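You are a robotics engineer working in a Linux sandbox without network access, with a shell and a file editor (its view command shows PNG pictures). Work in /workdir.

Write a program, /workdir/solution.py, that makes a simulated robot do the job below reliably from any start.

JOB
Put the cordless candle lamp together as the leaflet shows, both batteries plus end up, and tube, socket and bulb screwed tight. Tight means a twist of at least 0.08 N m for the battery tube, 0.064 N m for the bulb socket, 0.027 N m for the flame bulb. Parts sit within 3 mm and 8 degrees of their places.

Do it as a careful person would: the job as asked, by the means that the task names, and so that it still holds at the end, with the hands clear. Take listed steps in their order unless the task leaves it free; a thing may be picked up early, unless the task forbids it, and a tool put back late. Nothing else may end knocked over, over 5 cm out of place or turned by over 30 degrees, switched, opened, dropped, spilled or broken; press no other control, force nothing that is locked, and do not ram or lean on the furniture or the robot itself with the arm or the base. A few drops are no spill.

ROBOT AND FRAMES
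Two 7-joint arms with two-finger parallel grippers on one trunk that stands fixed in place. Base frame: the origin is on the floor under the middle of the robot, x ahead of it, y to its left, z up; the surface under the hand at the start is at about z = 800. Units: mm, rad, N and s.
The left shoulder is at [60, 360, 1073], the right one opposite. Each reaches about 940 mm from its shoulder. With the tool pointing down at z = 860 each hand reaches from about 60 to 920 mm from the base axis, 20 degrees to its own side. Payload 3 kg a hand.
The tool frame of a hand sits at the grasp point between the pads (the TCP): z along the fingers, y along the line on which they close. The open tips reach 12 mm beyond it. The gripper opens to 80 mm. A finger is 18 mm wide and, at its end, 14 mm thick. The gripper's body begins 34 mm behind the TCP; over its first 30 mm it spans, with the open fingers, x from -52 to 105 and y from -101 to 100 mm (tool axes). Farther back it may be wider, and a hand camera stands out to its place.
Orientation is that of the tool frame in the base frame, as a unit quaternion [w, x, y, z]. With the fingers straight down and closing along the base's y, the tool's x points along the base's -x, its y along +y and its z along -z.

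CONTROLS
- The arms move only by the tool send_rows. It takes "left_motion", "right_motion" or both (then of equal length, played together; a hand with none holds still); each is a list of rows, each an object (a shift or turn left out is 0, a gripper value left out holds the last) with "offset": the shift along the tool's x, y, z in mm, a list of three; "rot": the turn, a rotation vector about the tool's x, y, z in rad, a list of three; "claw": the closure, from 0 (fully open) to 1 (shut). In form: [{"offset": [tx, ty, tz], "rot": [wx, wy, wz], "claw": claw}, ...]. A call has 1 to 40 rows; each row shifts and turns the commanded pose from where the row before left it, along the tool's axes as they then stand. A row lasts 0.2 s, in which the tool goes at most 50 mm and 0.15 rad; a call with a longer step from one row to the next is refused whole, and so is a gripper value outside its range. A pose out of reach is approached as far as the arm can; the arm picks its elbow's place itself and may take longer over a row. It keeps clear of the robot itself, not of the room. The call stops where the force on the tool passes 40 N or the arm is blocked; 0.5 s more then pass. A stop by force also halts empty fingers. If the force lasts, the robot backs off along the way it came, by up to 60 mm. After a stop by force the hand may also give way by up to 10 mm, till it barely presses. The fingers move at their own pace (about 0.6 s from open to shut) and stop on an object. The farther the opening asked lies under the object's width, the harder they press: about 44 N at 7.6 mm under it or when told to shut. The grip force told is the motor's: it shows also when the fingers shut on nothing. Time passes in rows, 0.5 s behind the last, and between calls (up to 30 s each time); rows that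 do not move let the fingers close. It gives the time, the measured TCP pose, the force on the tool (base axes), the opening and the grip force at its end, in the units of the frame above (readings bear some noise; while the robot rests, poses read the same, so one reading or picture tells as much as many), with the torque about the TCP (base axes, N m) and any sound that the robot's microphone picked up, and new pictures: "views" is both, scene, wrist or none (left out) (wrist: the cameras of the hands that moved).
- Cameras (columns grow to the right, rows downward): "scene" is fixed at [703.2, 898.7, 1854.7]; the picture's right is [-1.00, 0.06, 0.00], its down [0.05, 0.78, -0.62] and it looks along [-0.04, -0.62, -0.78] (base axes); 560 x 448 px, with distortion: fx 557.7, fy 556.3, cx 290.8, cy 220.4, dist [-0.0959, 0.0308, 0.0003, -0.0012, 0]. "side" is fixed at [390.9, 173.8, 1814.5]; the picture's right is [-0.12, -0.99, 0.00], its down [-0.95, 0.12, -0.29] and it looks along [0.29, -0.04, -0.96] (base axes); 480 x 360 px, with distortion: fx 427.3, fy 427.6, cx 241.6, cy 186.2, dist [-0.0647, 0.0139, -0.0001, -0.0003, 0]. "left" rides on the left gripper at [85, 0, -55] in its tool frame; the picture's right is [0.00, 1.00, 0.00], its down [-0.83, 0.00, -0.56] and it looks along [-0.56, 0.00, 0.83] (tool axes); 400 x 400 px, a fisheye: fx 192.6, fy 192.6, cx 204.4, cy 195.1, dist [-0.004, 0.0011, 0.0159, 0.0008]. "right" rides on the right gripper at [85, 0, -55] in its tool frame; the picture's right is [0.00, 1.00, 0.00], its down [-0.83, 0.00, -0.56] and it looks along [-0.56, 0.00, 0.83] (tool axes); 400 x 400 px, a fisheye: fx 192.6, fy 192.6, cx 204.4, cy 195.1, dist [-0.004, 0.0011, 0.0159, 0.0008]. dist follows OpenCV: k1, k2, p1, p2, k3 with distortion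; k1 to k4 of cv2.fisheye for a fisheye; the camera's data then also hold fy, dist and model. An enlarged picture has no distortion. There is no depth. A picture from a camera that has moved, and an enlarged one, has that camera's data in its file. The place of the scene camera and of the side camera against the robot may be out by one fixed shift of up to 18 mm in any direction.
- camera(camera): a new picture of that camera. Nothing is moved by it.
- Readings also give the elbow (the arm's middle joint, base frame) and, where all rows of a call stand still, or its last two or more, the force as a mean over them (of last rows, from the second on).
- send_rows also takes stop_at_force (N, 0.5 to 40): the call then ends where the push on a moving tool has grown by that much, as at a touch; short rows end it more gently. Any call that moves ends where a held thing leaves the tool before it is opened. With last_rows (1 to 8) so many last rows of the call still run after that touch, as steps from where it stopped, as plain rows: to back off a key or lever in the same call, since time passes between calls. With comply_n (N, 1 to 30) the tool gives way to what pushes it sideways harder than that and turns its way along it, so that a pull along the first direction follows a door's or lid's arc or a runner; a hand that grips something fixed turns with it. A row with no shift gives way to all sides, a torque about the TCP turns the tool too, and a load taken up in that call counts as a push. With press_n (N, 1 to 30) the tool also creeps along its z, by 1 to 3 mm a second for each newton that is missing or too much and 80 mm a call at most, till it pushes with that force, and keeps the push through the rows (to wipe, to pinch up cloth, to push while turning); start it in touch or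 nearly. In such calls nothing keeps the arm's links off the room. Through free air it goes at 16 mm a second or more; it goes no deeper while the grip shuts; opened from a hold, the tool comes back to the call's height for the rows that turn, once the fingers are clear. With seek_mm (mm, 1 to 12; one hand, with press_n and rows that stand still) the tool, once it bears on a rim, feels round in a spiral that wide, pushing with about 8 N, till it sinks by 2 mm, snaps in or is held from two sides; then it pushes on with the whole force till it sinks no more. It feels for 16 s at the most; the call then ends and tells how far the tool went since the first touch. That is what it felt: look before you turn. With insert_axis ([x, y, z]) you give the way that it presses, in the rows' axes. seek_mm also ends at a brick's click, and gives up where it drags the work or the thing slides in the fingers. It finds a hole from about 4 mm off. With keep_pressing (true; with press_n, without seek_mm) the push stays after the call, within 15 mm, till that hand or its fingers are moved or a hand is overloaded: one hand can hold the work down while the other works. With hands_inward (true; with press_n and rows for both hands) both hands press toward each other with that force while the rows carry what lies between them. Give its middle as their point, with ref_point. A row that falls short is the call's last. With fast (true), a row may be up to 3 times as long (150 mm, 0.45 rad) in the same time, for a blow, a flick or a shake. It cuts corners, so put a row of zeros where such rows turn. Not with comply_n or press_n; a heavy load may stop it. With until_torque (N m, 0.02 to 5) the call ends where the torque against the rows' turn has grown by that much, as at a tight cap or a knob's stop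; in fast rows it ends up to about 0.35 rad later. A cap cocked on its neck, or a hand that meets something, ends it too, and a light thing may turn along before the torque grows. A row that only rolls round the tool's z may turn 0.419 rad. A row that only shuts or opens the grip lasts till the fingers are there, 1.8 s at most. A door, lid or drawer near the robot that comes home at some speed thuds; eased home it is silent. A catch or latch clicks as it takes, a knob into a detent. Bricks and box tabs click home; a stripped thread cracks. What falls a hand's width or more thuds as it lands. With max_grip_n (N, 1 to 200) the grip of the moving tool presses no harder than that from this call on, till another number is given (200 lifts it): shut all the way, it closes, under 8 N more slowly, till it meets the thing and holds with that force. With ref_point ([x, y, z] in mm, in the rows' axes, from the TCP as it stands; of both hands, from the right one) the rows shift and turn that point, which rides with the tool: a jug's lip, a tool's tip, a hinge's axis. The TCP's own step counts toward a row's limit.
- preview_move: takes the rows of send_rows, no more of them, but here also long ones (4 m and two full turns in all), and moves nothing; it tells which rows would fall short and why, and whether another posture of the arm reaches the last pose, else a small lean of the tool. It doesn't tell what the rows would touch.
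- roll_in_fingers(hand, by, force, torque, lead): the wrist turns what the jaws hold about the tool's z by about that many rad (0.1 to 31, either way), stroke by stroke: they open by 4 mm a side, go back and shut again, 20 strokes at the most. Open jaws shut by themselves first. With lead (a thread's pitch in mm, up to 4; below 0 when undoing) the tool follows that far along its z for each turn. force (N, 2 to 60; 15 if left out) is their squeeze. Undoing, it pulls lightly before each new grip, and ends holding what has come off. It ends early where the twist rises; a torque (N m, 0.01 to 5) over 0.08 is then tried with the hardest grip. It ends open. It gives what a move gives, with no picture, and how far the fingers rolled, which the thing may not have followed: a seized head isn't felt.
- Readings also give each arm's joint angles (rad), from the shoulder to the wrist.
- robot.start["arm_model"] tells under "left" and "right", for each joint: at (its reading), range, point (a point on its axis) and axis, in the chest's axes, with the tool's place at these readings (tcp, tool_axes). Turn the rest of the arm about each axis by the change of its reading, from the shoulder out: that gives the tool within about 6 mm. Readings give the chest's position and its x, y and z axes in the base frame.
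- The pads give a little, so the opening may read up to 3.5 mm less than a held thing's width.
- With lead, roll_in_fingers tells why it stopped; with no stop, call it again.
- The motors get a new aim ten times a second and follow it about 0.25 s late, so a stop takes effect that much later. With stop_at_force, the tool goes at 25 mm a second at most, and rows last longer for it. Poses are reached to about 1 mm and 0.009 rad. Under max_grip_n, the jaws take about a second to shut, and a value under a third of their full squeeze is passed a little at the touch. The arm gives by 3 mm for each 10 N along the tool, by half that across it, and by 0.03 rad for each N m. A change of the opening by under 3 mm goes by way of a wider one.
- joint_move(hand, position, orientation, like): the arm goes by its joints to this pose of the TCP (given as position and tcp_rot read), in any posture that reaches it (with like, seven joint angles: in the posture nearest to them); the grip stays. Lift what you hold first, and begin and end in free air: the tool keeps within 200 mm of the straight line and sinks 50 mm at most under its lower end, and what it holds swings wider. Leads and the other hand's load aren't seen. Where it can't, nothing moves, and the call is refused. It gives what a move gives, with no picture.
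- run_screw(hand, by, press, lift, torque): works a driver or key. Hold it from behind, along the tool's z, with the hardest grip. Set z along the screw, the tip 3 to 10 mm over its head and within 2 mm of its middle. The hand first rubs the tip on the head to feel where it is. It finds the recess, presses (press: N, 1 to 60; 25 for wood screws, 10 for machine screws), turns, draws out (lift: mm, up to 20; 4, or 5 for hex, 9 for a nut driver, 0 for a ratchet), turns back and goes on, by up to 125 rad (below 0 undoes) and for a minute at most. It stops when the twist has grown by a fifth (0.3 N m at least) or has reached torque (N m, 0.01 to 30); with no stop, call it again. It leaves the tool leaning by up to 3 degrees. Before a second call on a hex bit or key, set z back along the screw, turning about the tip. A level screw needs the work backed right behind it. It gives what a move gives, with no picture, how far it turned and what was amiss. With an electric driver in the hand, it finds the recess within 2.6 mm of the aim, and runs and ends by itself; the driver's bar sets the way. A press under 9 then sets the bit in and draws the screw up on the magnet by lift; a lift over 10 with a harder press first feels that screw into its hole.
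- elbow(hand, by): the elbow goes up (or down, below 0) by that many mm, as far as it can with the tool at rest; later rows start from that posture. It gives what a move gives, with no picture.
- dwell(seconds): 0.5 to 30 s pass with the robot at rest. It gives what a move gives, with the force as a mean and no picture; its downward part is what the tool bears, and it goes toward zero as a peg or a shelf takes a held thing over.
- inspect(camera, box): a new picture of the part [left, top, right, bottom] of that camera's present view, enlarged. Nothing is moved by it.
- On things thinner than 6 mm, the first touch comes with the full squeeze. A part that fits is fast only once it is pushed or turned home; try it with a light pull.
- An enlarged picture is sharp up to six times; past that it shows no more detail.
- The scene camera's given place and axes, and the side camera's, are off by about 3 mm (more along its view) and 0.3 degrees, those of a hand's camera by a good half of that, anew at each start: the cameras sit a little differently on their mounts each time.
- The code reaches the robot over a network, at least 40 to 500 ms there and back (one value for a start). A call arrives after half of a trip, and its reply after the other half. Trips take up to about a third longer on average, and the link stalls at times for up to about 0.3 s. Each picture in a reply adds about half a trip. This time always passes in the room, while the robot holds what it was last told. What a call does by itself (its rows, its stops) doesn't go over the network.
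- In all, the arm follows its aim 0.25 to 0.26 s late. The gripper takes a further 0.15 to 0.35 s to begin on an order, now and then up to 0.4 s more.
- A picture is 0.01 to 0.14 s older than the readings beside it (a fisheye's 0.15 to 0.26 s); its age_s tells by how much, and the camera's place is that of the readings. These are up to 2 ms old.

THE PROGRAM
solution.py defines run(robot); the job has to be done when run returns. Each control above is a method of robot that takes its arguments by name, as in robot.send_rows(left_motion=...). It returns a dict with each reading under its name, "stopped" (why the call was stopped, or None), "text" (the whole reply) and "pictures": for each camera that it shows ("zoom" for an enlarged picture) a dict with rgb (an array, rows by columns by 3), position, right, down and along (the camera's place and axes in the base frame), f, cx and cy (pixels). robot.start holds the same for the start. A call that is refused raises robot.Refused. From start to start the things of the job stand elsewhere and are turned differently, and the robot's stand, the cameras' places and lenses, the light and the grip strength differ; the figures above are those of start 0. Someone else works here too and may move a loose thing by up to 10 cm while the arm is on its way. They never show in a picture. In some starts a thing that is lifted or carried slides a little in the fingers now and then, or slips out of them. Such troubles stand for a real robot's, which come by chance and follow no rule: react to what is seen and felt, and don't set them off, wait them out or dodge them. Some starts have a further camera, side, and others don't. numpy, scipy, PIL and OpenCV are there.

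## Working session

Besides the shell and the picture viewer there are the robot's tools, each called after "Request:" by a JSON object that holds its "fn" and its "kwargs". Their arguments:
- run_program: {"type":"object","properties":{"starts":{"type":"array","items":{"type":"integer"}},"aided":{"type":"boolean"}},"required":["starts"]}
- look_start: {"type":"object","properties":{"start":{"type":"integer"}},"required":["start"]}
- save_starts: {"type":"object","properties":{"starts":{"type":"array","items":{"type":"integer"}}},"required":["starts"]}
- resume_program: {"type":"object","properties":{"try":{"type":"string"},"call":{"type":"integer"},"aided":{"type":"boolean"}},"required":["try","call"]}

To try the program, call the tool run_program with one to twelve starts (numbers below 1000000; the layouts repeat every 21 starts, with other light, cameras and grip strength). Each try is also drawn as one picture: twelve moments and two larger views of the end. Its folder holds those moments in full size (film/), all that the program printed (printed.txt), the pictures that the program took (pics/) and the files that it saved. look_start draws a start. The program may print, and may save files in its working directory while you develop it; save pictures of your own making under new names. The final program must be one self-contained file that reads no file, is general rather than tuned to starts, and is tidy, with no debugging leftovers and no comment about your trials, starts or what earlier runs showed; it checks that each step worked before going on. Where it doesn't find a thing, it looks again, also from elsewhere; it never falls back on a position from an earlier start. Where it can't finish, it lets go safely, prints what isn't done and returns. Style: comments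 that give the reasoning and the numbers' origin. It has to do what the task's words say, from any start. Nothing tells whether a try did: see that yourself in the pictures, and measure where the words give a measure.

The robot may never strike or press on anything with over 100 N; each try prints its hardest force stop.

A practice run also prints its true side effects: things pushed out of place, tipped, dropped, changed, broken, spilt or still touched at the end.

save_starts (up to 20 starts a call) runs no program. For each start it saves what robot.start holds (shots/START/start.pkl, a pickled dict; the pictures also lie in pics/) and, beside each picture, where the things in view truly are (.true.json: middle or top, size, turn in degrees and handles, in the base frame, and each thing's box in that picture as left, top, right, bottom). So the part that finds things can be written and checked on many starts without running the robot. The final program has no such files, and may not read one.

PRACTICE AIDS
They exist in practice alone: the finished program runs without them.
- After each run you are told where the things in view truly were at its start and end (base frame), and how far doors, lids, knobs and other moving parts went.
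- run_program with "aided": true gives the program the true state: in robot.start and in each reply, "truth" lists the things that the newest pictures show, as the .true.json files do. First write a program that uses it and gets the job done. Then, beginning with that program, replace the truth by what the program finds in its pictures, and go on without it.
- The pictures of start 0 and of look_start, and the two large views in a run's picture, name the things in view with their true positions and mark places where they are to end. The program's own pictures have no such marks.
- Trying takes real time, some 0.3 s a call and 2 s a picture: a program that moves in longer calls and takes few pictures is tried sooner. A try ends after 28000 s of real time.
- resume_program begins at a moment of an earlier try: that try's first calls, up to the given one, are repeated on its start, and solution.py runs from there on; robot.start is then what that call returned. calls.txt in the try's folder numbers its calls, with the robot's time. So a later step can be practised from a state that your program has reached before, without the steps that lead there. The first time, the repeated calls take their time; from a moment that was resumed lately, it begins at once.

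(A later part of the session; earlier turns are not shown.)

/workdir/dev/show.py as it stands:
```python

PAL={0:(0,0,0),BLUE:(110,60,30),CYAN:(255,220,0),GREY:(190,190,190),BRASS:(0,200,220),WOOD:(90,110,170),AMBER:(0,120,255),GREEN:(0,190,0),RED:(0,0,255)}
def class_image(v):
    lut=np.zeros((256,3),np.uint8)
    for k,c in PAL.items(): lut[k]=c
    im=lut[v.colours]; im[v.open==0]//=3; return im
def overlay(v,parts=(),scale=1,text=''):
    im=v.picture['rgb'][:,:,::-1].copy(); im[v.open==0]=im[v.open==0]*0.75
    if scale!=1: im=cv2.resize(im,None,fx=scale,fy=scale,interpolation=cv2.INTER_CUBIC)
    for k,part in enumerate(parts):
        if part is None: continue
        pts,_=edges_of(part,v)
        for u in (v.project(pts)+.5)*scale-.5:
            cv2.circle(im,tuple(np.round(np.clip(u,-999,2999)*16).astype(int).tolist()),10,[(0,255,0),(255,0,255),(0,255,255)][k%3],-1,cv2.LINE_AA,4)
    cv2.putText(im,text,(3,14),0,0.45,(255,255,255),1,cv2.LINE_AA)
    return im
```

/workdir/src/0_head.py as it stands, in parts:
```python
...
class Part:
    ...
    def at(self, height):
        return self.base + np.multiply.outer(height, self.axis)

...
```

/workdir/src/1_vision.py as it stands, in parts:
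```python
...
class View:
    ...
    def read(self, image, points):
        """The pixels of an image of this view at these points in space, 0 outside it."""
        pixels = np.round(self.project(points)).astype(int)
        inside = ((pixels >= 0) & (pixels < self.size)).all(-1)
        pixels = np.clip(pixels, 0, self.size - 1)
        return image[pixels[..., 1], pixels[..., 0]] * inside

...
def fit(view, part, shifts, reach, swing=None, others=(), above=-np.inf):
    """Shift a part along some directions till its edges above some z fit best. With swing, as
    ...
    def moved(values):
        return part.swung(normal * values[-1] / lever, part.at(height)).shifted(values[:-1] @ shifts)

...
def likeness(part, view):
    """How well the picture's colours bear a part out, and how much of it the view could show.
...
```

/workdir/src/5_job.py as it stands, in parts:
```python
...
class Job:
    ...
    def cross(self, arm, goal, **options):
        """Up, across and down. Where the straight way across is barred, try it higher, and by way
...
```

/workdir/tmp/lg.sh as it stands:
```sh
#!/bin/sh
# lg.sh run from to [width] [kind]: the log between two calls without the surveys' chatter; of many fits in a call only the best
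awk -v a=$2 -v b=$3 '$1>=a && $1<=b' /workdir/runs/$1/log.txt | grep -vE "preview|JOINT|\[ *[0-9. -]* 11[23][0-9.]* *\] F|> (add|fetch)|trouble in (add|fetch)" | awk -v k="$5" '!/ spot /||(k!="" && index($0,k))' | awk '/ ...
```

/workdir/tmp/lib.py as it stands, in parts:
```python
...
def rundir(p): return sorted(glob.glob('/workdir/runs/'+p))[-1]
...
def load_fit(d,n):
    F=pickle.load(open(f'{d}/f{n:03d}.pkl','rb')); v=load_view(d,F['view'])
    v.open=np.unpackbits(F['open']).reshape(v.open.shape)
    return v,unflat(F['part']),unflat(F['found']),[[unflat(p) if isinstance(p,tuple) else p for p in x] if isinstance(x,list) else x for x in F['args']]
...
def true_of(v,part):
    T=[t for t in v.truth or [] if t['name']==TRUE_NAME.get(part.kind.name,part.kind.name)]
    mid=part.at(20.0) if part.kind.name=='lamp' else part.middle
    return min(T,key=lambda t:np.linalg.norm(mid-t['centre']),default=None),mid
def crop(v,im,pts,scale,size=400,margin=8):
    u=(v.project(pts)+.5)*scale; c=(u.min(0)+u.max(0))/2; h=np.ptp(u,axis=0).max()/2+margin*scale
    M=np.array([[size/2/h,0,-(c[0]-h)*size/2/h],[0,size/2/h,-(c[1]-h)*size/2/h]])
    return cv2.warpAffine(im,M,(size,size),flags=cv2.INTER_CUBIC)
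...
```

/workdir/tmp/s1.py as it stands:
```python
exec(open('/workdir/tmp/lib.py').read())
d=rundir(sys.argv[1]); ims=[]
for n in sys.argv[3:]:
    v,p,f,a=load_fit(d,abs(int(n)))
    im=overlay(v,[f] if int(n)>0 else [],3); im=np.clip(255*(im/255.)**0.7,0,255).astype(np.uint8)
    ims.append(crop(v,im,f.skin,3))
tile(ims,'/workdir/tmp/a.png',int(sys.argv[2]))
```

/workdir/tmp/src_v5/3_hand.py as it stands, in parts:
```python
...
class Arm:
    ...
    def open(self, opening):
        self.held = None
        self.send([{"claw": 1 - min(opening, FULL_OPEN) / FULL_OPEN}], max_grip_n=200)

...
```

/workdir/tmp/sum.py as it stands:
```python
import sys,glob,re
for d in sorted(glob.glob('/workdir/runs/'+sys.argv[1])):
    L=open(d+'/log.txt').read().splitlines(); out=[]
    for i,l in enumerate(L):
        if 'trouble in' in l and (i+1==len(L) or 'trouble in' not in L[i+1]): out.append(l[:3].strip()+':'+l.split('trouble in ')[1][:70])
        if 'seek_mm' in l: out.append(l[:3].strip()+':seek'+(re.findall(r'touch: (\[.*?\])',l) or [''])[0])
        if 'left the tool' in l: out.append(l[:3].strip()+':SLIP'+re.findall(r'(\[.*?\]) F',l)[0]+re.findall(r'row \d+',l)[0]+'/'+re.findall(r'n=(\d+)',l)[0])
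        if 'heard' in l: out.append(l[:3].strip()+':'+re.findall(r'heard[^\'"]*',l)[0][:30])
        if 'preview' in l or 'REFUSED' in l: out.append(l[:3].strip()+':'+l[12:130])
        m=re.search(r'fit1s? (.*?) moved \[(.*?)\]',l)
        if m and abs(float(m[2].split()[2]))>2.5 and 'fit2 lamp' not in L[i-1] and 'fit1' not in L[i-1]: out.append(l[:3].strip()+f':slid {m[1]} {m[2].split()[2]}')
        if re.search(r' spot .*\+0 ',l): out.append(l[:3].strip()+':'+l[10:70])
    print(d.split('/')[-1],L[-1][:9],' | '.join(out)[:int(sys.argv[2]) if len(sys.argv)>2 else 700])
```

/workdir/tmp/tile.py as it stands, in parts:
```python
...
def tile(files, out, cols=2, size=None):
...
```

```bash
cd /workdir; python tmp/sum.py '045_*' 600; cat dev/drop.py; sh tmp/lg.sh 045_start205 130 215 200 battery | head -90
```

```text
045_start200 226   457 
045_start201 348   759 26:place_foot the foot is not where it was | 56:SLIP[ 779.5 -160.8 1004.5]row 9/30 | 56:place_foot the foot left the fingers | 180:SLIP[ 658.  -173.2 1044.9]row 7/25 | 180:add the candle sleeve left the fingers | 219:add the candle sleeve does not sit as it should | 280:seek[0.2, -1.1, -3.8]
045_start202 238   538 164:seek[-1.9, -0.3, 0.5]
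045_start203 243   578 173:seek[1.1, 1.0, -3.5]
045_start204 261   529 131:slid holly ring -3.3 | 149:SLIP[665.5  26.3 995.9]row 9/22 | 149:add the bulb socket left the fingers
045_start205 366   893 107:SLIP[ 656.6   95.  1021.6]row 25/32 | 107:heard: thud | 107:add the battery left the fingers | 152:slid battery 6.7 | 159:seek[0.0, -3.0, -6.9] | 159:SLIP[615.6 133.4 969.5]row 2/2 | 159:add the battery left the fingers | 178:add there is no way to bring the battery to the lamp | 198:add there is no way to bring the battery to the lamp | 218:add there is no way to bring the battery to the lamp | 238:add there is no way to bring the battery to the lamp | 260:add there is no way to bring the battery to the lamp | 281:add there is no way to bring the battery to the lamp | 302:add there is no 
045_start206 245   572 
045_start207 243   498 
045_start208 240   548 112:seek[0.0, -1.9, 0.4]
045_start209 251   595 70:SLIP[ 706.7  -47.7 1014.7]row 8/20 | 70:add the battery left the fingers | 160:slid holly ring -5.6
045_start210 260   554 117:SLIP[ 653.8 -123.8 1039. ]row 7/21 | 117:add the candle sleeve left the fingers
045_start211 281   670 32:SLIP[ 851.1 -234.9 1004.2]row 9/40 | 32:place_foot the foot left the fingers | 242:spot flame bulb in v50+0 0.59 [770.4 -21.5 800. ] [0.0, 0.0,
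# ---- practice only: let go of a part in mid-carry, as a slip would ----
_send = Arm.send; _insert = Job.insert; D = dict(armed=False, done=set(), rng=None)
def insert(self, arm, step):
    if D['rng'] is None: D['rng'] = np.random.default_rng(int(1e3 * abs(self.robot.start['pictures']['left']['rgb'].mean())) + SEED)
    if not D['done']: D['steps'] = D.get('steps') or set(D['rng'].choice(STEPS_TO_DROP, 1).tolist())
    D['armed'] = self.done in D['steps'] and self.done not in D['done']; D['done'].add(self.done)
    return _insert(self, arm, step)
def send(self, rows, **options):
    if D['armed'] and self.held is not None and len(rows) > 12:
        D['armed'] = False; k = int(D['rng'].integers(6, len(rows) - 2)); rows = [dict(r) for r in rows[:k + 3]]
        rows[k]['claw'] = 1 - min(self.opening + 12, 80) / 80
        log('SABOTAGE drop', self.held.kind.name, k, len(rows))
        self.robot.send_rows(**{f'{self.side}_motion': rows})
        return _send(self, [{'claw': 1.0}])
    return _send(self, rows, **options)
Arm.send, Job.insert = send, insert
130 280 . r n=20 {views: wrist} [713.5 -36.3 986.3] F [-0.5 -0.2 -1.1] w 33.9 
131 282 . r n=9 [713.7 -36.4 840. ] F [-0.6 0.5 0.2] w 33.9 
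132 282 #18 v33 fit2s battery moved [ 0.8 -1.7 0. ] s=0.53 like=0.84/1.00 err [-0.2 -0.3 0.1] tilt 90/90 local [-8.3 -0.4 33.3] -89.9
133 284 . r n=4 [714.1 -37.5 830.4] F [0.5 0.8 0.6] w 33.9 
134 287 . r n=10 {stop_at_force: 4.0} [714.1 -37.4 813.3] F [ 0.6 0.3 -0.1] w 33.9 
135 288 . r n=1 {max_grip_n: 30.0} [714. -37.5 813.3] F [-0.3 -0.4 -0.2] w 13.3 
135 288 > set_down right battery
137 295 . r n=28 [ 819.5 -258. 843. ] F [ 0. -0.8 -0.5] w 13.3 
138 296 . r n=4 [ 819.1 -257.1 828.7] F [ 0.1 -0.2 -0.1] w 13.3 
139 300 . r n=25 {stop_at_force: 4.0} [ 819.1 -257.3 812.7] F [-0.7 -0.8 -0.5] w 13.3 ["touch 19; the commanded pose now lies on the rows line, as far along as the tool got"]
140 302 . r n=1 {max_grip_n: 200} [ 819. -257.3 812.7] F [-0.5 0.5 0.5] w 33.1 
141 303 . r n=5 [ 818.3 -257.5 841.3] F [ 0.6 0.9 -0.7] w 33.1 
142 303 #19 v34 fit2s battery moved [ 0.4 -1.2 0. ] s=0.52 like=0.78/1.00 err [ 0.4 -0.2 0.1] tilt 90/90 local [-8.8 -0.8 34.3] -90.0
142 303 > pick_up right battery cost 31 [817.21, -276.2, 815.73, 0.35, -0.04, 1.46] -> None
144 308 . r n=14 {views: wrist} [ 817.6 -276.2 990. ] F [0.4 0.3 0.8] w 34.0 
145 310 . r n=9 [ 816.7 -275.8 841.4] F [ 0.9 0.5 -0.3] w 34.0 
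146 310 #20 v36 fit2s battery moved [0.1 0.1 0. ] s=0.50 like=0.25/1.00 err [ 0.5 -0. 0.1] tilt 90/90 local [-13.8 -0.4 41.6] -70.0
147 312 . r n=4 [ 817.5 -275.1 830.3] F [ 0.7 -0.5 -0.1] w 34.0 
148 314 . r n=9 {stop_at_force: 4.0} [ 817. -275.7 815.6] F [0.3 0.3 0. ] w 34.0 
149 316 . r n=1 {max_grip_n: 30.0} [ 816.8 -275.6 815.8] F [-0.8 0.6 0.3] w 12.6 
149 316 > insert right battery
151 324 . r n=37 [634.5 129.5 993.6] F [ 0.1 -0.2 -1.5] w 12.3 
152 324 #21 v37 fit1 battery moved [ 0. -0. 6.7] s=0.34 like=0.18/0.76 err [-7.1 2.3 7.8] tilt 0/7 local [-15.8 -0. 15. ] -69.9
152 324 #22 v37 fit1s battery moved [-2.3 0.8 3.2] s=0.43 like=0.15/0.76 err [-7.2 2.4 4.2] tilt 6/7 local [-19.8 -0. 13.9] -75.3
154 327 . r n=11 [634.3 130.1 988.8] F [0. 0.9 0.3] w 12.3 
155 327 #23 v38 fit1 battery moved [ 0. 0. -0.3] s=0.44 like=0.15/0.77 err [-7.4 1.9 2.9] tilt 0/13 local [-20.1 -0. 14. ] -75.3
155 327 #24 v38 fit1s battery moved [-0.6 0.2 -1.8] s=0.47 like=0.14/0.77 err [-7.4 1.9 1.4] tilt 2/13 local [-21.7 -0. 13.8] -77.0
155 327 #25 v38 fit2 lamp moved [-0.7 -0.5 0. ] s=0.49 like=0.90/0.63 err [ 0.2 -0.3 0. ] tilt 0/0 local [-185.8 1.2 36. ] -75.4
156 329 . r n=5 [615.5 136.3 981.9] F [ 0.4 -0.2 0.1] w 12.3 
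157 331 . r n=3 [615.7 136.3 976.7] F [ 0.1 -0.5 0.6] w 12.3 
158 332 . r n=10 {stop_at_force: 4.0} [615.6 136.5 976.7] F [-0.5 1.2 1.1] w 12.3 ["touch 3; the commanded pose now lies on the rows line, as far along as the tool got"]
159 345 . r n=2 {press_n: 6, seek_mm: 3} [615.6 133.4 969.5] F [-0.3 0.7 0.4] w 0.5 [the right tool went since the first touch: [0.0, -3.0, -6.9], stopped in row 2 (right hand): the held thing left th
159 345 ! trouble in insert the battery left the fingers
159 345 > survey
178 371 spot battery in v39+7 0.16 [677.7 121.1 800. ] [0.0, 0.0, 1.0] err [ 0.7 -19.9 18. ] tilt 0/90
178 371 spot battery in v39+7 0.72 [677.1 114.9 807.1] [0.0, 1.0, 0.0] err [ 0.1 -1.1 0.1] tilt 90/90
178 371 > survey
198 424 spot battery in v47+7 -0.00 [615.6 339.4 800. ] [0.0, 0.0, 1.0] err [-61.4 198.4 18. ] tilt 0/90
198 424 spot battery in v47+7 0.67 [675.5 115.9 807.1] [0.04, 1.0, 0.0] err [-0.4 -0.1 0.1] tilt 90/90
198 424 > survey
```

```bash
cd /workdir; export OMP_NUM_THREADS=1 OPENBLAS_NUM_THREADS=1; python tmp/s1.py 045_start205 3 -21 22 24
```

```text
(no output)
```

View /workdir/tmp/a.png

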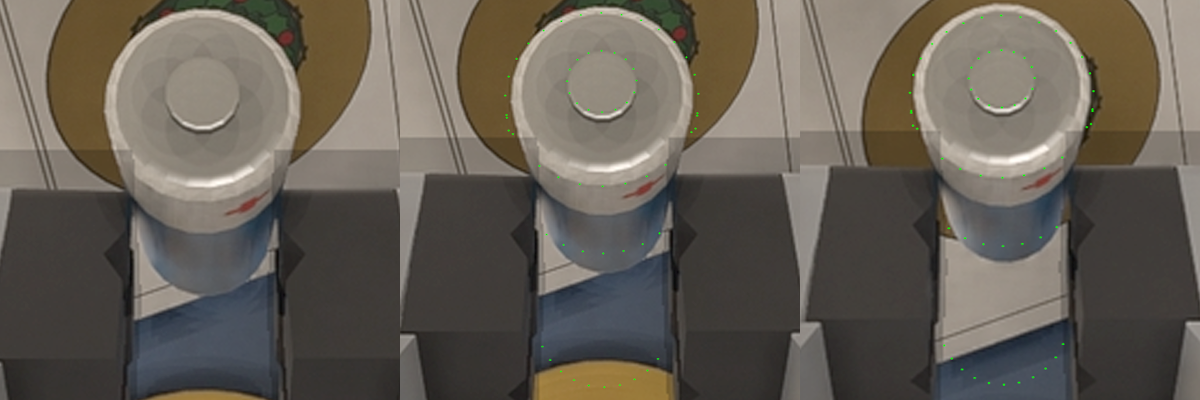

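```bash
cd /workdir; export OMP_NUM_THREADS=1 OPENBLAS_NUM_THREADS=1; cat > tmp/t_held.py <<'E'
exec(open('/workdir/tmp/lib.py').read())
import re
rows=[]
for d in sorted(glob.glob('/workdir/runs/*')):
    if not os.path.exists(d+'/log.txt'): continue
    L=open(d+'/log.txt').read().splitlines()
    for l in L:
        m=re.search(r'#(\d+) v(\d+) fit1s (.*?) moved.*err.* (-?[0-9.]+)$',l)
        if m and os.path.exists(f'{d}/f{int(m[1]):03d}.pkl'): rows.append((d,int(m[1]),m[3],float(m[4])))
print(len(rows), sum(abs(r[3])>35 for r in rows))
pickle.dump(rows,open('/workdir/tmp/held.pkl','wb'))
import collections
print(collections.Counter((r[2],abs(r[3])>35) for r in rows))
print(collections.Counter(r[0].split('/')[-1][:3] for r in rows))
E
python tmp/t_held.py; python - <<'E'
exec(open('/workdir/tmp/lib.py').read())
v,p,f,a=load_fit(rundir('045_start205'),22); print([t for t in v.truth if t['name']=='battery'])
E
```

```text
739 83
Counter({('battery', False): 190, ('candle sleeve', False): 92, ('battery tube', False): 91, ('holly ring', False): 88, ('bulb socket', False): 71, ('flame bulb', False): 64, ('foot', False): 60, ('battery', True): 25, ('battery tube', True): 17, ('flame bulb', True): 11, ('bulb socket', True): 11, ('holly ring', True): 10, ('candle sleeve', True): 9})
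Counter({'045': 88, '030': 76, '031': 70, '037': 58, '035': 56, '029': 53, '036': 45, '041': 40, '034': 38, '042': 38, '028': 34, '024': 29, '027': 28, '040': 22, '026': 20, '025': 17, '043': 11, '022': 9, '023': 7})
[{'name': 'battery', 'centre': [623.0, 134.0, 873.0], 'size': [14.0, 14.0, 50.0], 'yaw': -103.0, 'tilt': 0, 'foot_top_z': [848.0, 898.0]}, {'name': 'battery', 'centre': [650.0, 124.0, 991.0], 'size': [14.0, 14.0, 50.0], 'yaw': -29.0, 'tilt': 7, 'foot_top_z': [965.0, 1017.0]}]
```

```bash
cd /workdir; export OMP_NUM_THREADS=1 OPENBLAS_NUM_THREADS=1; cat > tmp/t_held2.py <<'E'
exec(open('/workdir/tmp/lib.py').read())
rows=pickle.load(open('/workdir/tmp/held.pkl','rb'))
half=int(sys.argv[1]); out=[]
for d,n,name,tilt in rows[half::2]:
    try: v,p,f,a=load_fit(d,n)
    except Exception as e: continue
    y=v.tool_rotation[:,1]; h=a[2][1]
    t0=time.time()
    r=[fit(v,p,[p.axis],8), fit(v,p,[p.axis],8,(y,h,0.25)), fit(v,p,[p.axis,np.cross(y,p.axis)],8,(y,h,0.25))]
    T,mid=true_of(v,p)
    if T is None: continue
    e=[(s,likeness(q,v)[0],np.linalg.norm((q.at(20.) if False else q.middle)-T['centre']),np.degrees(np.arccos(min(q.axis[2],1)))-T['tilt'],np.linalg.norm(np.cross(q.at(h)-p.at(h),p.axis))) for q,s in r]
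    out.append((d.split('/')[-1],n,name,tilt,e,time.time()-t0))
pickle.dump(out,open(f'/workdir/tmp/held{half}.pkl','wb'))
E
(python tmp/t_held2.py 0 & python tmp/t_held2.py 1; wait); cat > tmp/t_held3.py <<'E'
import pickle,numpy as np
out=sum((pickle.load(open(f'/workdir/tmp/held{h}.pkl','rb')) for h in (0,1)),[])
print(len(out),np.mean([o[5] for o in out]))
for o in sorted(out):
    e=o[4]; k=1 if e[1][0]>e[0][0]+0.05 else 0
    if e[2][0]>e[k][0]+0.04 or (e[k][2]>2.5 or abs(e[k][3])>3):
        print(o[0],o[1],o[2][:14],f'{o[3]:.0f} k={k}',' | '.join(f's{a:.2f} l{b:.2f} e{c:.1f} t{d:.0f} side{s:.1f}' for a,b,c,d,s in (e[k],e[2])))
E
python tmp/t_held3.py
```

```text
739 0.48684102917878974
022_start66 24 battery -50 k=0 s0.60 l0.51 e2.2 t0 side0.0 | s0.64 l0.56 e0.4 t0 side0.3
023_start71 41 flame bulb -28 k=0 s0.48 l0.64 e1.1 t0 side0.0 | s0.68 l0.85 e2.1 t0 side1.9
024_start42 21 battery -57 k=0 s0.50 l0.39 e0.7 t0 side0.0 | s0.65 l0.56 e5.6 t12 side2.4
024_start44 39 holly ring -2 k=0 s0.31 l0.89 e1.1 t0 side0.0 | s0.37 l0.88 e2.6 t3 side2.3
024_start46 31 holly ring -2 k=0 s0.31 l0.88 e0.6 t0 side0.0 | s0.37 l0.87 e4.6 t4 side4.2
024_start47 29 holly ring -0 k=0 s0.45 l0.87 e1.6 t0 side0.0 | s0.50 l0.86 e3.6 t3 side2.7
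025_start48 33 holly ring -2 k=0 s0.32 l0.89 e1.4 t0 side0.0 | s0.38 l0.87 e4.3 t4 side2.7
025_start48 49 flame bulb 29 k=0 s0.47 l0.53 e1.8 t-26 side0.0 | s0.51 l0.51 e3.0 t-20 side0.9
026_start54 30 candle sleeve -71 k=0 s0.40 l0.60 e2.7 t-179 side0.0 | s0.42 l0.84 e1.0 t-178 side1.0
026_start54 36 holly ring -1 k=0 s0.26 l0.87 e1.7 t0 side0.0 | s0.31 l0.87 e4.4 t4 side3.6
026_start54 50 flame bulb -70 k=0 s0.50 l0.68 e0.9 t-1 side0.0 | s0.63 l0.60 e2.4 t-1 side1.3
026_start54 52 flame bulb -70 k=0 s0.49 l0.68 e1.4 t-1 side0.0 | s0.61 l0.67 e3.1 t-0 side0.7
026_start54 56 flame bulb -70 k=0 s0.52 l0.66 e0.9 t0 side0.0 | s0.64 l0.63 e2.5 t0 side1.2
026_start54 58 flame bulb -70 k=0 s0.52 l0.65 e1.4 t0 side0.0 | s0.63 l0.61 e2.3 t0 side1.2
026_start54 62 flame bulb -70 k=0 s0.52 l0.64 e0.9 t-1 side0.0 | s0.61 l0.61 e2.8 t-0 side1.1
026_start54 64 flame bulb -70 k=0 s0.53 l0.64 e0.5 t-1 side0.0 | s0.63 l0.61 e2.5 t-1 side0.9
026_start54 68 flame bulb -70 k=0 s0.52 l0.63 e1.0 t0 side0.0 | s0.62 l0.59 e2.4 t0 side1.0
026_start54 70 flame bulb -70 k=0 s0.53 l0.62 e0.5 t0 side0.0 | s0.62 l0.59 e2.0 t0 side0.7
027_start52 6 battery tube 52 k=1 s0.58 l0.86 e3.0 t-0 side0.0 | s0.60 l0.85 e0.7 t-1 side2.2
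027_start52 9 battery tube 53 k=0 s0.68 l0.98 e3.1 t0 side0.0 | s0.70 l0.97 e0.7 t1 side3.4
027_start52 23 battery -1 k=0 s0.41 l0.85 e1.4 t0 side0.0 | s0.46 l0.86 e1.5 t1 side2.3
027_start52 39 holly ring -2 k=0 s0.36 l0.90 e1.3 t0 side0.0 | s0.42 l0.88 e2.1 t2 side1.9
027_start54 29 candle sleeve 49 k=0 s0.69 l0.87 e0.5 t-178 side0.0 | s0.70 l0.85 e0.7 t-179 side0.4
027_start54 35 holly ring -1 k=0 s0.27 l0.86 e1.4 t0 side0.0 | s0.33 l0.86 e4.0 t3 side3.0
027_start57 25 candle sleeve -73 k=1 s0.24 l0.44 e14.2 t-161 side0.0 | s0.62 l0.88 e1.4 t-148 side8.5
027_start57 30 candle sleeve -70 k=0 s0.48 l0.79 e0.4 t-179 side0.0 | s0.50 l0.81 e0.5 t-179 side0.2
027_start58 9 battery tube -68 k=0 s0.33 l0.78 e0.2 t-1 side0.0 | s0.43 l0.81 e0.3 t0 side0.4
027_start58 30 candle sleeve -70 k=0 s0.48 l0.93 e1.1 t-180 side0.0 | s0.50 l0.93 e1.0 t-180 side0.3
027_start58 36 holly ring -2 k=0 s0.26 l0.90 e0.7 t0 side0.0 | s0.32 l0.87 e3.0 t3 side1.9
028_start52 21 battery -54 k=1 s0.43 l0.91 e6.4 t11 side0.0 | s0.64 l1.00 e9.5 t12 side4.5
028_start52 23 battery -55 k=0 s0.43 l0.99 e4.0 t-11 side0.0 | s0.65 l0.99 e9.2 t-10 side1.1
028_start52 26 battery -56 k=0 s0.44 l1.00 e4.0 t-11 side0.0 | s0.66 l0.99 e8.8 t-10 side1.0
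028_start52 29 battery -69 k=0 s0.46 l0.99 e4.1 t-12 side0.0 | s0.63 l0.99 e10.1 t-12 side1.0
028_start52 45 holly ring -2 k=0 s0.37 l0.89 e1.0 t0 side0.0 | s0.44 l0.87 e2.6 t3 side1.8
028_start54 37 holly ring -1 k=0 s0.30 l0.87 e1.4 t0 side0.0 | s0.34 l0.87 e3.9 t3 side4.0
028_start54 52 flame bulb 48 k=0 s0.33 l0.74 e0.6 t-14 side0.0 | s0.33 l0.74 e2.1 t-9 side2.2
028_start59 3 foot -1 k=0 s0.46 l0.84 e2.7 t0 side0.0 | s0.53 l0.87 e0.9 t0 side1.6
028_start59 39 holly ring -1 k=0 s0.35 l0.88 e1.4 t0 side0.0 | s0.40 l0.87 e2.3 t2 side1.6
028_start59 52 flame bulb -71 k=0 s0.51 l0.68 e1.8 t-1 side0.0 | s0.63 l0.68 e2.8 t0 side0.7
028_start60 52 flame bulb -71 k=0 s0.60 l0.70 e1.2 t0 side0.0 | s0.68 l0.68 e3.1 t1 side1.0
029_start84 29 holly ring -2 k=0 s0.33 l0.89 e0.9 t0 side0.0 | s0.39 l0.87 e2.2 t3 side1.9
029_start85 3 foot 6 k=1 s0.48 l0.84 e2.5 t1 side0.0 | s0.59 l0.92 e0.4 t0 side2.3
029_start86 3 battery tube -1 k=0 s0.48 l0.64 e3.0 t0 side0.0 | s0.51 l0.65 e1.6 t0 side1.2
029_start89 27 holly ring -1 k=0 s0.40 l0.87 e0.8 t0 side0.0 | s0.46 l0.85 e3.1 t2 side1.9
029_start90 25 candle sleeve 25 k=0 s0.67 l0.93 e0.9 t0 side0.0 | s0.71 l0.90 e2.6 t4 side4.8
029_start93 25 candle sleeve -1 k=0 s0.65 l0.96 e2.8 t0 side0.0 | s0.68 l0.97 e2.1 t1 side0.4
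029_start93 31 holly ring -1 k=0 s0.37 l0.87 e1.3 t-1 side0.0 | s0.42 l0.86 e4.7 t3 side3.9
030_start100 31 holly ring -1 k=0 s0.30 l0.89 e1.5 t0 side0.0 | s0.36 l0.89 e2.9 t2 side1.5
030_start94 15 battery -1 k=0 s0.36 l0.84 e1.8 t-1 side0.0 | s0.40 l0.85 e2.0 t0 side3.2
030_start94 27 holly ring -2 k=0 s0.32 l0.89 e1.9 t0 side0.0 | s0.36 l0.87 e3.0 t3 side0.7
030_start96 31 holly ring -2 k=0 s0.30 l0.87 e1.8 t0 side0.0 | s0.36 l0.85 e4.0 t3 side2.0
030_start97 34 holly ring -1 k=0 s0.28 l0.89 e1.3 t0 side0.0 | s0.33 l0.88 e2.8 t4 side2.7
030_start98 31 holly ring -1 k=0 s0.37 l0.80 e1.2 t0 side0.0 | s0.43 l0.82 e7.4 t5 side5.6
030_start99 27 holly ring -1 k=0 s0.39 l0.87 e0.8 t-1 side0.0 | s0.44 l0.87 e3.7 t2 side3.1
031_start105 29 holly ring -2 k=0 s0.31 l0.88 e1.1 t0 side0.0 | s0.37 l0.88 e2.5 t3 side1.7
031_start106 27 candle sleeve 47 k=0 s0.66 l0.85 e2.0 t0 side0.0 | s0.71 l0.84 e0.9 t1 side1.2
031_start106 33 holly ring -1 k=0 s0.29 l0.87 e0.8 t-1 side0.0 | s0.35 l0.85 e3.1 t3 side2.2
031_start107 27 holly ring -1 k=0 s0.28 l0.89 e1.1 t0 side0.0 | s0.35 l0.88 e3.6 t3 side2.7
031_start110 34 bulb socket 0 k=0 s0.47 l0.86 e0.6 t-1 side0.0 | s0.52 l0.70 e3.4 t2 side2.5
031_start111 31 holly ring 0 k=0 s0.33 l0.88 e2.1 t0 side0.0 | s0.37 l0.88 e4.7 t4 side4.1
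031_start113 29 holly ring -2 k=0 s0.32 l0.88 e1.2 t0 side0.0 | s0.36 l0.86 e4.1 t4 side3.3
031_start113 41 flame bulb -28 k=0 s0.45 l0.70 e1.3 t0 side0.0 | s0.64 l0.86 e3.8 t1 side2.3
031_start114 31 holly ring -1 k=0 s0.42 l0.88 e0.4 t0 side0.0 | s0.47 l0.88 e1.5 t1 side1.3
034_start130 29 holly ring -3 k=0 s0.31 l0.88 e1.0 t0 side0.0 | s0.38 l0.87 e5.8 t4 side4.4
034_start135 31 holly ring -1 k=0 s0.37 l0.87 e1.4 t0 side0.0 | s0.42 l0.87 e2.9 t2 side2.1
034_start141 27 holly ring -2 k=0 s0.28 l0.89 e1.3 t0 side0.0 | s0.36 l0.86 e6.3 t4 side4.9
035_start126 29 holly ring -2 k=0 s0.34 l0.89 e1.7 t0 side0.0 | s0.40 l0.88 e2.9 t2 side1.0
035_start131 27 holly ring 0 k=0 s0.40 l0.85 e1.8 t0 side0.0 | s0.45 l0.86 e4.1 t3 side4.2
035_start133 52 flame bulb -1 k=0 s0.57 l0.56 e1.4 t0 side0.0 | s0.63 l0.59 e3.8 t3 side2.1
035_start136 27 holly ring -2 k=0 s0.32 l0.89 e1.1 t0 side0.0 | s0.38 l0.88 e2.9 t3 side2.1
035_start137 311 bulb socket -76 k=1 s0.47 l0.61 e1.4 t-1 side0.0 | s0.51 l0.64 e1.0 t-0 side0.3
035_start140 19 battery -51 k=0 s0.58 l0.29 e5.9 t0 side0.0 | s0.51 l0.99 e10.1 t15 side2.4
036_start126 30 holly ring -0 k=0 s0.34 l0.89 e0.8 t0 side0.0 | s0.39 l0.88 e3.4 t3 side2.8
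036_start130 30 holly ring -3 k=0 s0.31 l0.88 e1.2 t0 side0.0 | s0.37 l0.87 e4.4 t4 side3.6
036_start132 31 candle sleeve 26 k=0 s0.71 l0.94 e0.6 t0 side0.0 | s0.77 l0.96 e1.5 t3 side2.6
036_start135 36 holly ring -1 k=0 s0.37 l0.88 e1.0 t0 side0.0 | s0.44 l0.88 e2.9 t3 side2.5
036_start137 30 holly ring -1 k=0 s0.40 l0.87 e1.3 t0 side0.0 | s0.44 l0.87 e4.0 t3 side3.7
037_start153 27 candle sleeve 26 k=0 s0.72 l0.94 e1.1 t0 side0.0 | s0.77 l0.95 e1.5 t2 side1.7
037_start153 33 holly ring -2 k=0 s0.37 l0.88 e0.8 t0 side0.0 | s0.41 l0.88 e2.3 t3 side1.5
037_start153 45 flame bulb 0 k=0 s0.61 l0.66 e0.6 t0 side0.0 | s0.66 l0.64 e4.1 t4 side3.4
037_start155 38 bulb socket -4 k=1 s0.52 l0.85 e2.1 t3 side0.0 | s0.63 l0.97 e0.8 t-0 side2.4
037_start155 40 bulb socket -2 k=0 s0.58 l0.83 e3.0 t-3 side0.0 | s0.68 l0.92 e0.5 t-0 side1.9
037_start155 48 flame bulb -29 k=0 s0.47 l0.80 e0.9 t0 side0.0 | s0.56 l0.82 e3.3 t1 side1.8
037_start156 36 holly ring -1 k=0 s0.39 l0.87 e0.9 t0 side0.0 | s0.44 l0.87 e4.4 t2 side3.7
037_start157 40 flame bulb 0 k=0 s0.49 l0.64 e0.9 t0 side0.0 | s0.55 l0.71 e2.8 t4 side2.3
037_start158 32 holly ring -1 k=0 s0.41 l0.91 e0.8 t-180 side0.0 | s0.44 l0.88 e2.3 t-177 side1.3
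040_start158 23 candle sleeve -1 k=0 s0.62 l0.96 e1.8 t0 side0.0 | s0.67 l0.92 e1.7 t0 side2.8
041_start151 36 holly ring -66 k=0 s0.37 l0.84 e1.6 t-178 side0.0 | s0.42 l0.87 e1.2 t-176 side0.4
041_start151 39 holly ring -66 k=0 s0.37 l0.84 e1.4 t-178 side0.0 | s0.43 l0.86 e1.0 t-175 side0.4
041_start153 34 holly ring -71 k=0 s0.35 l0.89 e1.4 t-175 side0.0 | s0.43 l0.89 e0.7 t-168 side1.4
041_start153 37 holly ring -71 k=0 s0.35 l0.89 e2.1 t-175 side0.0 | s0.44 l0.88 e0.9 t-168 side1.6
041_start154 36 holly ring 35 k=0 s0.00 l0.82 e0.6 t-175 side0.0 | s0.00 l0.82 e0.6 t-175 side0.0
041_start154 38 holly ring 35 k=0 s0.00 l0.77 e1.2 t-175 side0.0 | s0.00 l0.77 e1.2 t-175 side0.0
041_start155 13 battery 5 k=1 s0.31 l0.72 e6.0 t4 side0.0 | s0.48 l0.86 e4.7 t1 side2.8
041_start155 38 holly ring -69 k=0 s0.43 l0.81 e0.2 t-174 side0.0 | s0.46 l0.88 e0.5 t-168 side0.4
041_start155 41 holly ring -68 k=0 s0.46 l0.82 e1.0 t-175 side0.0 | s0.47 l0.87 e0.7 t-169 side0.6
041_start157 30 holly ring -71 k=0 s0.34 l0.87 e0.9 t-175 side0.0 | s0.40 l0.88 e1.0 t-168 side0.9
041_start157 33 holly ring -70 k=0 s0.34 l0.88 e0.6 t-175 side0.0 | s0.40 l0.88 e1.0 t-168 side1.0
041_start158 32 holly ring -63 k=0 s0.34 l0.89 e0.9 t-175 side0.0 | s0.43 l0.90 e0.6 t-171 side0.7
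041_start158 35 holly ring -67 k=0 s0.34 l0.89 e1.4 t-175 side0.0 | s0.43 l0.89 e0.2 t-170 side0.9
042_start153 36 holly ring -4 k=0 s0.35 l0.92 e1.7 t-180 side0.0 | s0.41 l0.45 e11.4 t-178 side9.2
042_start153 48 flame bulb 4 k=1 s0.56 l0.75 e1.6 t4 side0.0 | s0.58 l0.75 e0.8 t1 side1.9
042_start154 38 holly ring -0 k=0 s0.39 l0.88 e0.9 t-180 side0.0 | s0.36 l0.83 e2.6 t-176 side1.9
042_start155 13 battery 1 k=0 s0.35 l0.86 e1.1 t-1 side0.0 | s0.43 l0.83 e5.2 t1 side5.1
042_start155 36 holly ring -2 k=0 s0.35 l0.92 e1.4 t-180 side0.0 | s0.40 l0.45 e11.0 t-178 side9.2
042_start155 88 bulb socket -69 k=0 s0.50 l0.48 e3.5 t0 side0.0 | s0.61 l0.48 e1.2 t0 side0.7
042_start157 32 holly ring 0 k=0 s0.37 l0.92 e1.3 t-180 side0.0 | s0.39 l0.44 e10.2 t-177 side8.5
042_start158 34 holly ring 0 k=0 s0.41 l0.89 e0.4 t-180 side0.0 | s0.42 l0.84 e3.9 t-176 side3.1
043_start155 19 battery 1 k=0 s0.38 l0.86 e1.2 t-1 side0.0 | s0.42 l0.84 e4.4 t1 side4.3
043_start155 31 holly ring -2 k=0 s0.34 l0.90 e1.4 t0 side0.0 | s0.39 l0.89 e3.1 t2 side1.8
045_start201 36 holly ring -3 k=0 s0.27 l0.88 e2.3 t0 side0.0 | s0.32 l0.87 e1.4 t3 side2.5
045_start202 29 holly ring -2 k=0 s0.26 l0.88 e1.6 t0 side0.0 | s0.32 l0.86 e4.0 t3 side2.9
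045_start203 43 flame bulb 1 k=0 s0.60 l0.53 e0.8 t0 side0.0 | s0.65 l0.59 e3.3 t3 side2.5
045_start204 27 holly ring -1 k=0 s0.38 l0.87 e0.9 t-1 side0.0 | s0.43 l0.85 e3.8 t3 side3.0
045_start205 22 battery -75 k=1 s0.43 l0.15 e8.7 t-1 side0.0 | s0.71 l0.33 e0.7 t0 side7.4
045_start205 24 battery -77 k=0 s0.44 l0.15 e8.2 t-13 side0.0 | s0.73 l0.34 e1.2 t-0 side8.6
045_start206 31 holly ring -1 k=0 s0.35 l0.87 e0.8 t0 side0.0 | s0.40 l0.88 e2.1 t2 side1.8
045_start207 31 holly ring 27 k=1 s0.57 l0.83 e0.9 t1 side0.0 | s0.61 l0.57 e2.6 t17 side0.2
045_start208 19 battery 32 k=0 s0.73 l0.85 e0.8 t0 side0.0 | s0.78 l0.83 e1.0 t1 side1.4
045_start210 30 holly ring -1 k=0 s0.32 l0.90 e0.9 t0 side0.0 | s0.37 l0.88 e3.4 t3 side2.5
045_start211 34 holly ring -2 k=0 s0.27 l0.86 e1.2 t0 side0.0 | s0.34 l0.86 e1.8 t3 side1.9
```

```bash
cd /workdir; export OMP_NUM_THREADS=1 OPENBLAS_NUM_THREADS=1; cat > tmp/t_held4.py <<'E'
exec(open('/workdir/tmp/lib.py').read())
ims=[]
for d,n in (('028_start52',21),('035_start140',19),('024_start42',21),('041_start155',13)):
    v,p,f,a=load_fit(rundir(d),n); y=v.tool_rotation[:,1]; h=a[2][1]
    q,s=fit(v,p,[p.axis,np.cross(y,p.axis)],8,(y,h,0.25))
    print(d,true_of(v,p)[0],p.middle,p.axis,f.middle,q.middle,q.axis.round(2), v.eye)
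    im=overlay(v,[p,q],3); im=np.clip(255*(im/255.)**0.7,0,255).astype(np.uint8)
    ims.append(crop(v,im,p.skin,3))
tile(ims,'/workdir/tmp/a.png',4)
E
python tmp/t_held4.py
```

```text
028_start52 {'name': 'battery', 'centre': [734.0, 18.0, 991.0], 'size': [14.0, 14.0, 50.0], 'yaw': 140.0, 'tilt': 4, 'foot_top_z': [965.0, 1016.0]} [731.7  19.3 990.5] [0. 0. 1.] [735.8  16.9 997.1] [739.7  14.6 984.2] [-0.2  0.1  1. ] [ 702.7   35.8 1111.4]
035_start140 {'name': 'battery', 'centre': [622.0, 5.0, 989.0], 'size': [14.0, 14.0, 50.0], 'yaw': -38.0, 'tilt': 0, 'foot_top_z': [964.0, 1014.0]} [622.2   5.7 989.1] [-0.  0.  1.] [622.1   7.5 988.2] [622.1  12.6 982.3] [ 0.  -0.2  1. ] [ 622.5  -12.8 1106.8]
024_start42 {'name': 'battery', 'centre': [731.0, 22.0, 989.0], 'size': [14.0, 14.0, 50.0], 'yaw': 157.0, 'tilt': 0, 'foot_top_z': [964.0, 1014.0]} [730.8  22.3 988.8] [-0.  0.  1.] [733.5  24.1 996.6] [735.4  25.3 988.1] [-0.2 -0.1  1. ] [ 706.6    6.3 1101.8]
041_start155 {'name': 'battery', 'centre': [663.0, -86.0, 975.0], 'size': [14.0, 14.0, 50.0], 'yaw': -29.0, 'tilt': 0, 'foot_top_z': [950.0, 1000.0]} [662.9 -86.3 988. ] [-0. -0.  1.] [662.4 -87.6 980.8] [662.1 -88.6 978.8] [-0. -0.  1.] [ 635.7 -167.5 1064. ]
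```

View /workdir/tmp/a.png

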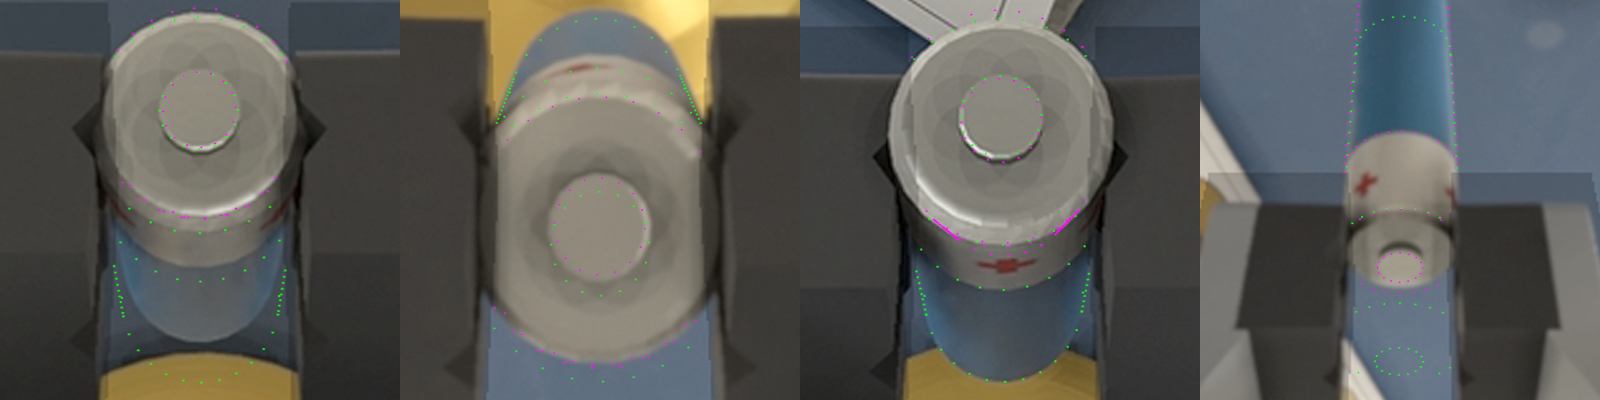

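```bash
cd /workdir; python - <<'E'
import glob,re,os
nat=sab=0; natruns=0; tot=0
for d in sorted(glob.glob('runs/*')):
    if not os.path.exists(d+'/log.txt'): continue
    T=open(d+'/log.txt').read(); P=open(d+'/printed.txt').read() if os.path.exists(d+'/printed.txt') else ''
    s=T.count('SABOTAGE'); n=T.count('left the tool'); tot+=1; nat+=n; sab+=s
    if 'lamp is together' not in P:
        last=[l for l in P.splitlines() if l.startswith('Step')]
        print(d[5:],'sab',s,'slips',n,'|',last[-1][:90] if last else P[-80:])
print(tot,nat,sab)
E
```

```text
016_start0 sab 0 slips 0 | 
Not done: no battery tube is to be seen
robot time 160 s, calls 80, real 212 s

016_start10 sab 0 slips 0 | n
Not done: no battery tube is to be seen
robot time 96 s, calls 62, real 139 s

016_start2 sab 0 slips 0 | 
Not done: no battery tube is to be seen
robot time 111 s, calls 62, real 144 s

016_start5 sab 0 slips 0 | n
Not done: no battery tube is to be seen
robot time 96 s, calls 62, real 132 s

017_start0 sab 0 slips 1 | ng is not to be made out in the fingers
robot time 371 s, calls 189, real 360 s

017_start2 sab 0 slips 0 | one: the holly ring is not where it was
robot time 399 s, calls 211, real 378 s

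017_start5 sab 0 slips 0 | 
Not done: the foot is not where it was
robot time 195 s, calls 114, real 213 s

018_start10 sab 0 slips 0 | ps farther than a row can; nothing moved

robot time 70 s, calls 39, real 102 s

018_start15 sab 0 slips 0 | ps farther than a row can; nothing moved

robot time 73 s, calls 39, real 115 s

018_start2 sab 0 slips 0 | ps farther than a row can; nothing moved

robot time 74 s, calls 37, real 113 s

018_start5 sab 0 slips 0 | ps farther than a row can; nothing moved

robot time 71 s, calls 39, real 105 s

018_start7 sab 0 slips 0 | s farther than a row can; nothing moved

robot time 161 s, calls 63, real 209 s

018_start9 sab 0 slips 0 | s farther than a row can; nothing moved

robot time 118 s, calls 54, real 175 s

019_start7 sab 0 slips 1 | seen
Not done: no battery is to be seen
robot time 328 s, calls 146, real 383 s

020_start66 sab 0 slips 0 |  has no free way to [ 954. -197.  985.]
robot time 245 s, calls 134, real 391 s

020_start71 sab 0 slips 0 |  has no free way to [ 659.  -81. 1010.]
robot time 505 s, calls 266, real 729 s

020_start81 sab 0 slips 1 | seen
Not done: no battery is to be seen
robot time 283 s, calls 147, real 474 s

025_start44 sab 1 slips 0 | Step 4, attempt 9: there is no way to bring the battery to the lamp.
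025_start48 sab 3 slips 0 | Step 8, attempt 9: the flame bulb is not to be seen on the lamp.
025_start49 sab 1 slips 0 | Step 4, attempt 9: no battery is to be seen.
025_start51 sab 2 slips 0 | Step 4, attempt 9: no battery is to be seen.
026_start48 sab 2 slips 0 | Step 5, attempt 9: there is no way to bring the candle sleeve to the lamp.
026_start52 sab 1 slips 0 | Step 2, attempt 9: the fingers shut to 31 mm on the battery tube.
026_start54 sab 4 slips 0 | Step 8, attempt 9: the flame bulb is not to be made out in the fingers.
026_start56 sab 1 slips 0 | Step 2, attempt 9: no battery tube is to be seen.
027_start52 sab 3 slips 0 | Step 8, attempt 9: there is no way to bring the flame bulb to the lamp.
027_start54 sab 3 slips 0 | Step 8, attempt 9: there is no way to bring the flame bulb to the lamp.
027_start57 sab 3 slips 0 | Step 8, attempt 9: no flame bulb is to be seen.
027_start58 sab 2 slips 0 | Step 8, attempt 9: no flame bulb is to be seen.
028_start52 sab 3 slips 0 | Step 8, attempt 9: there is no way to bring the flame bulb to the lamp.
029_start84 sab 0 slips 0 | 
029_start85 sab 0 slips 0 | 
029_start86 sab 0 slips 1 | Step 4, attempt 7: there is no way to bring the battery to the lamp.
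029_start87 sab 0 slips 1 | Step 4, attempt 1: the battery left the fingers.
029_start88 sab 0 slips 0 | Step 6, attempt 1: the holly ring is not where it was.
029_start89 sab 0 slips 0 | 
029_start90 sab 0 slips 0 | 
029_start91 sab 0 slips 0 | 
029_start92 sab 0 slips 0 | 
029_start93 sab 0 slips 0 | 
031_start87 sab 0 slips 0 | Step 4, attempt 9: there is no way to bring the battery to the lamp.
034_start132 sab 1 slips 0 | Step 7, attempt 9: the bulb socket is not to be seen on the lamp.
034_start134 sab 1 slips 0 | Step 7, attempt 9: the bulb socket is not to be seen on the lamp.
034_start135 sab 1 slips 0 | Step 7, attempt 9: there is no way to bring the bulb socket to the lamp.
034_start141 sab 1 slips 0 | Step 7, attempt 9: the bulb socket is not where it was.
035_start133 sab 1 slips 0 | Step 7, attempt 9: no bulb socket is to be seen.
035_start137 sab 1 slips 0 | Step 7, attempt 9: the bulb socket cannot be set on the lamp as it is held.
035_start138 sab 1 slips 0 | Step 7, attempt 9: the bulb socket is not to be seen on the lamp.
035_start140 sab 1 slips 0 | Step 7, attempt 9: the bulb socket is not to be seen on the lamp.
035_start141 sab 1 slips 3 | Step 7, attempt 9: the bulb socket is not to be seen on the lamp.
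037_start152 sab 1 slips 1 | Step 6, attempt 12: the holly ring is not to be seen on the lamp.
039_start158 sab 0 slips 0 | Step 6, attempt 12: the foot is not to be seen.
040_start154 sab 2 slips 0 | Step 6, attempt 12: no holly ring is to be seen.
040_start155 sab 2 slips 0 | Step 6, attempt 12: no holly ring is to be seen.
040_start158 sab 1 slips 0 | Step 6, attempt 12: no holly ring is to be seen.
041_start151 sab 0 slips 0 | Step 6, attempt 12: there is no place to set the holly ring down.
041_start153 sab 0 slips 0 | Step 6, attempt 12: there is no place to set the holly ring down.
041_start154 sab 0 slips 0 | Step 6, attempt 12: there is no place to set the holly ring down.
041_start155 sab 0 slips 1 | Step 6, attempt 12: there is no place to set the holly ring down.
041_start157 sab 0 slips 0 | Step 6, attempt 12: there is no place to set the holly ring down.
041_start158 sab 0 slips 0 | Step 6, attempt 12: there is no place to set the holly ring down.
042_start155 sab 0 slips 1 | Step 7, attempt 12: the left arm met something.
043_start152 sab 0 slips 1 | Step 2, attempt 12: the battery tube is not to be seen on the lamp.
043_start156 sab 0 slips 1 | Step 4, attempt 12: there is no way to bring the battery to the lamp.
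045_start205 sab 0 slips 2 | Step 4, attempt 12: there is no way to bring the battery to the lamp.
138 37 84
```

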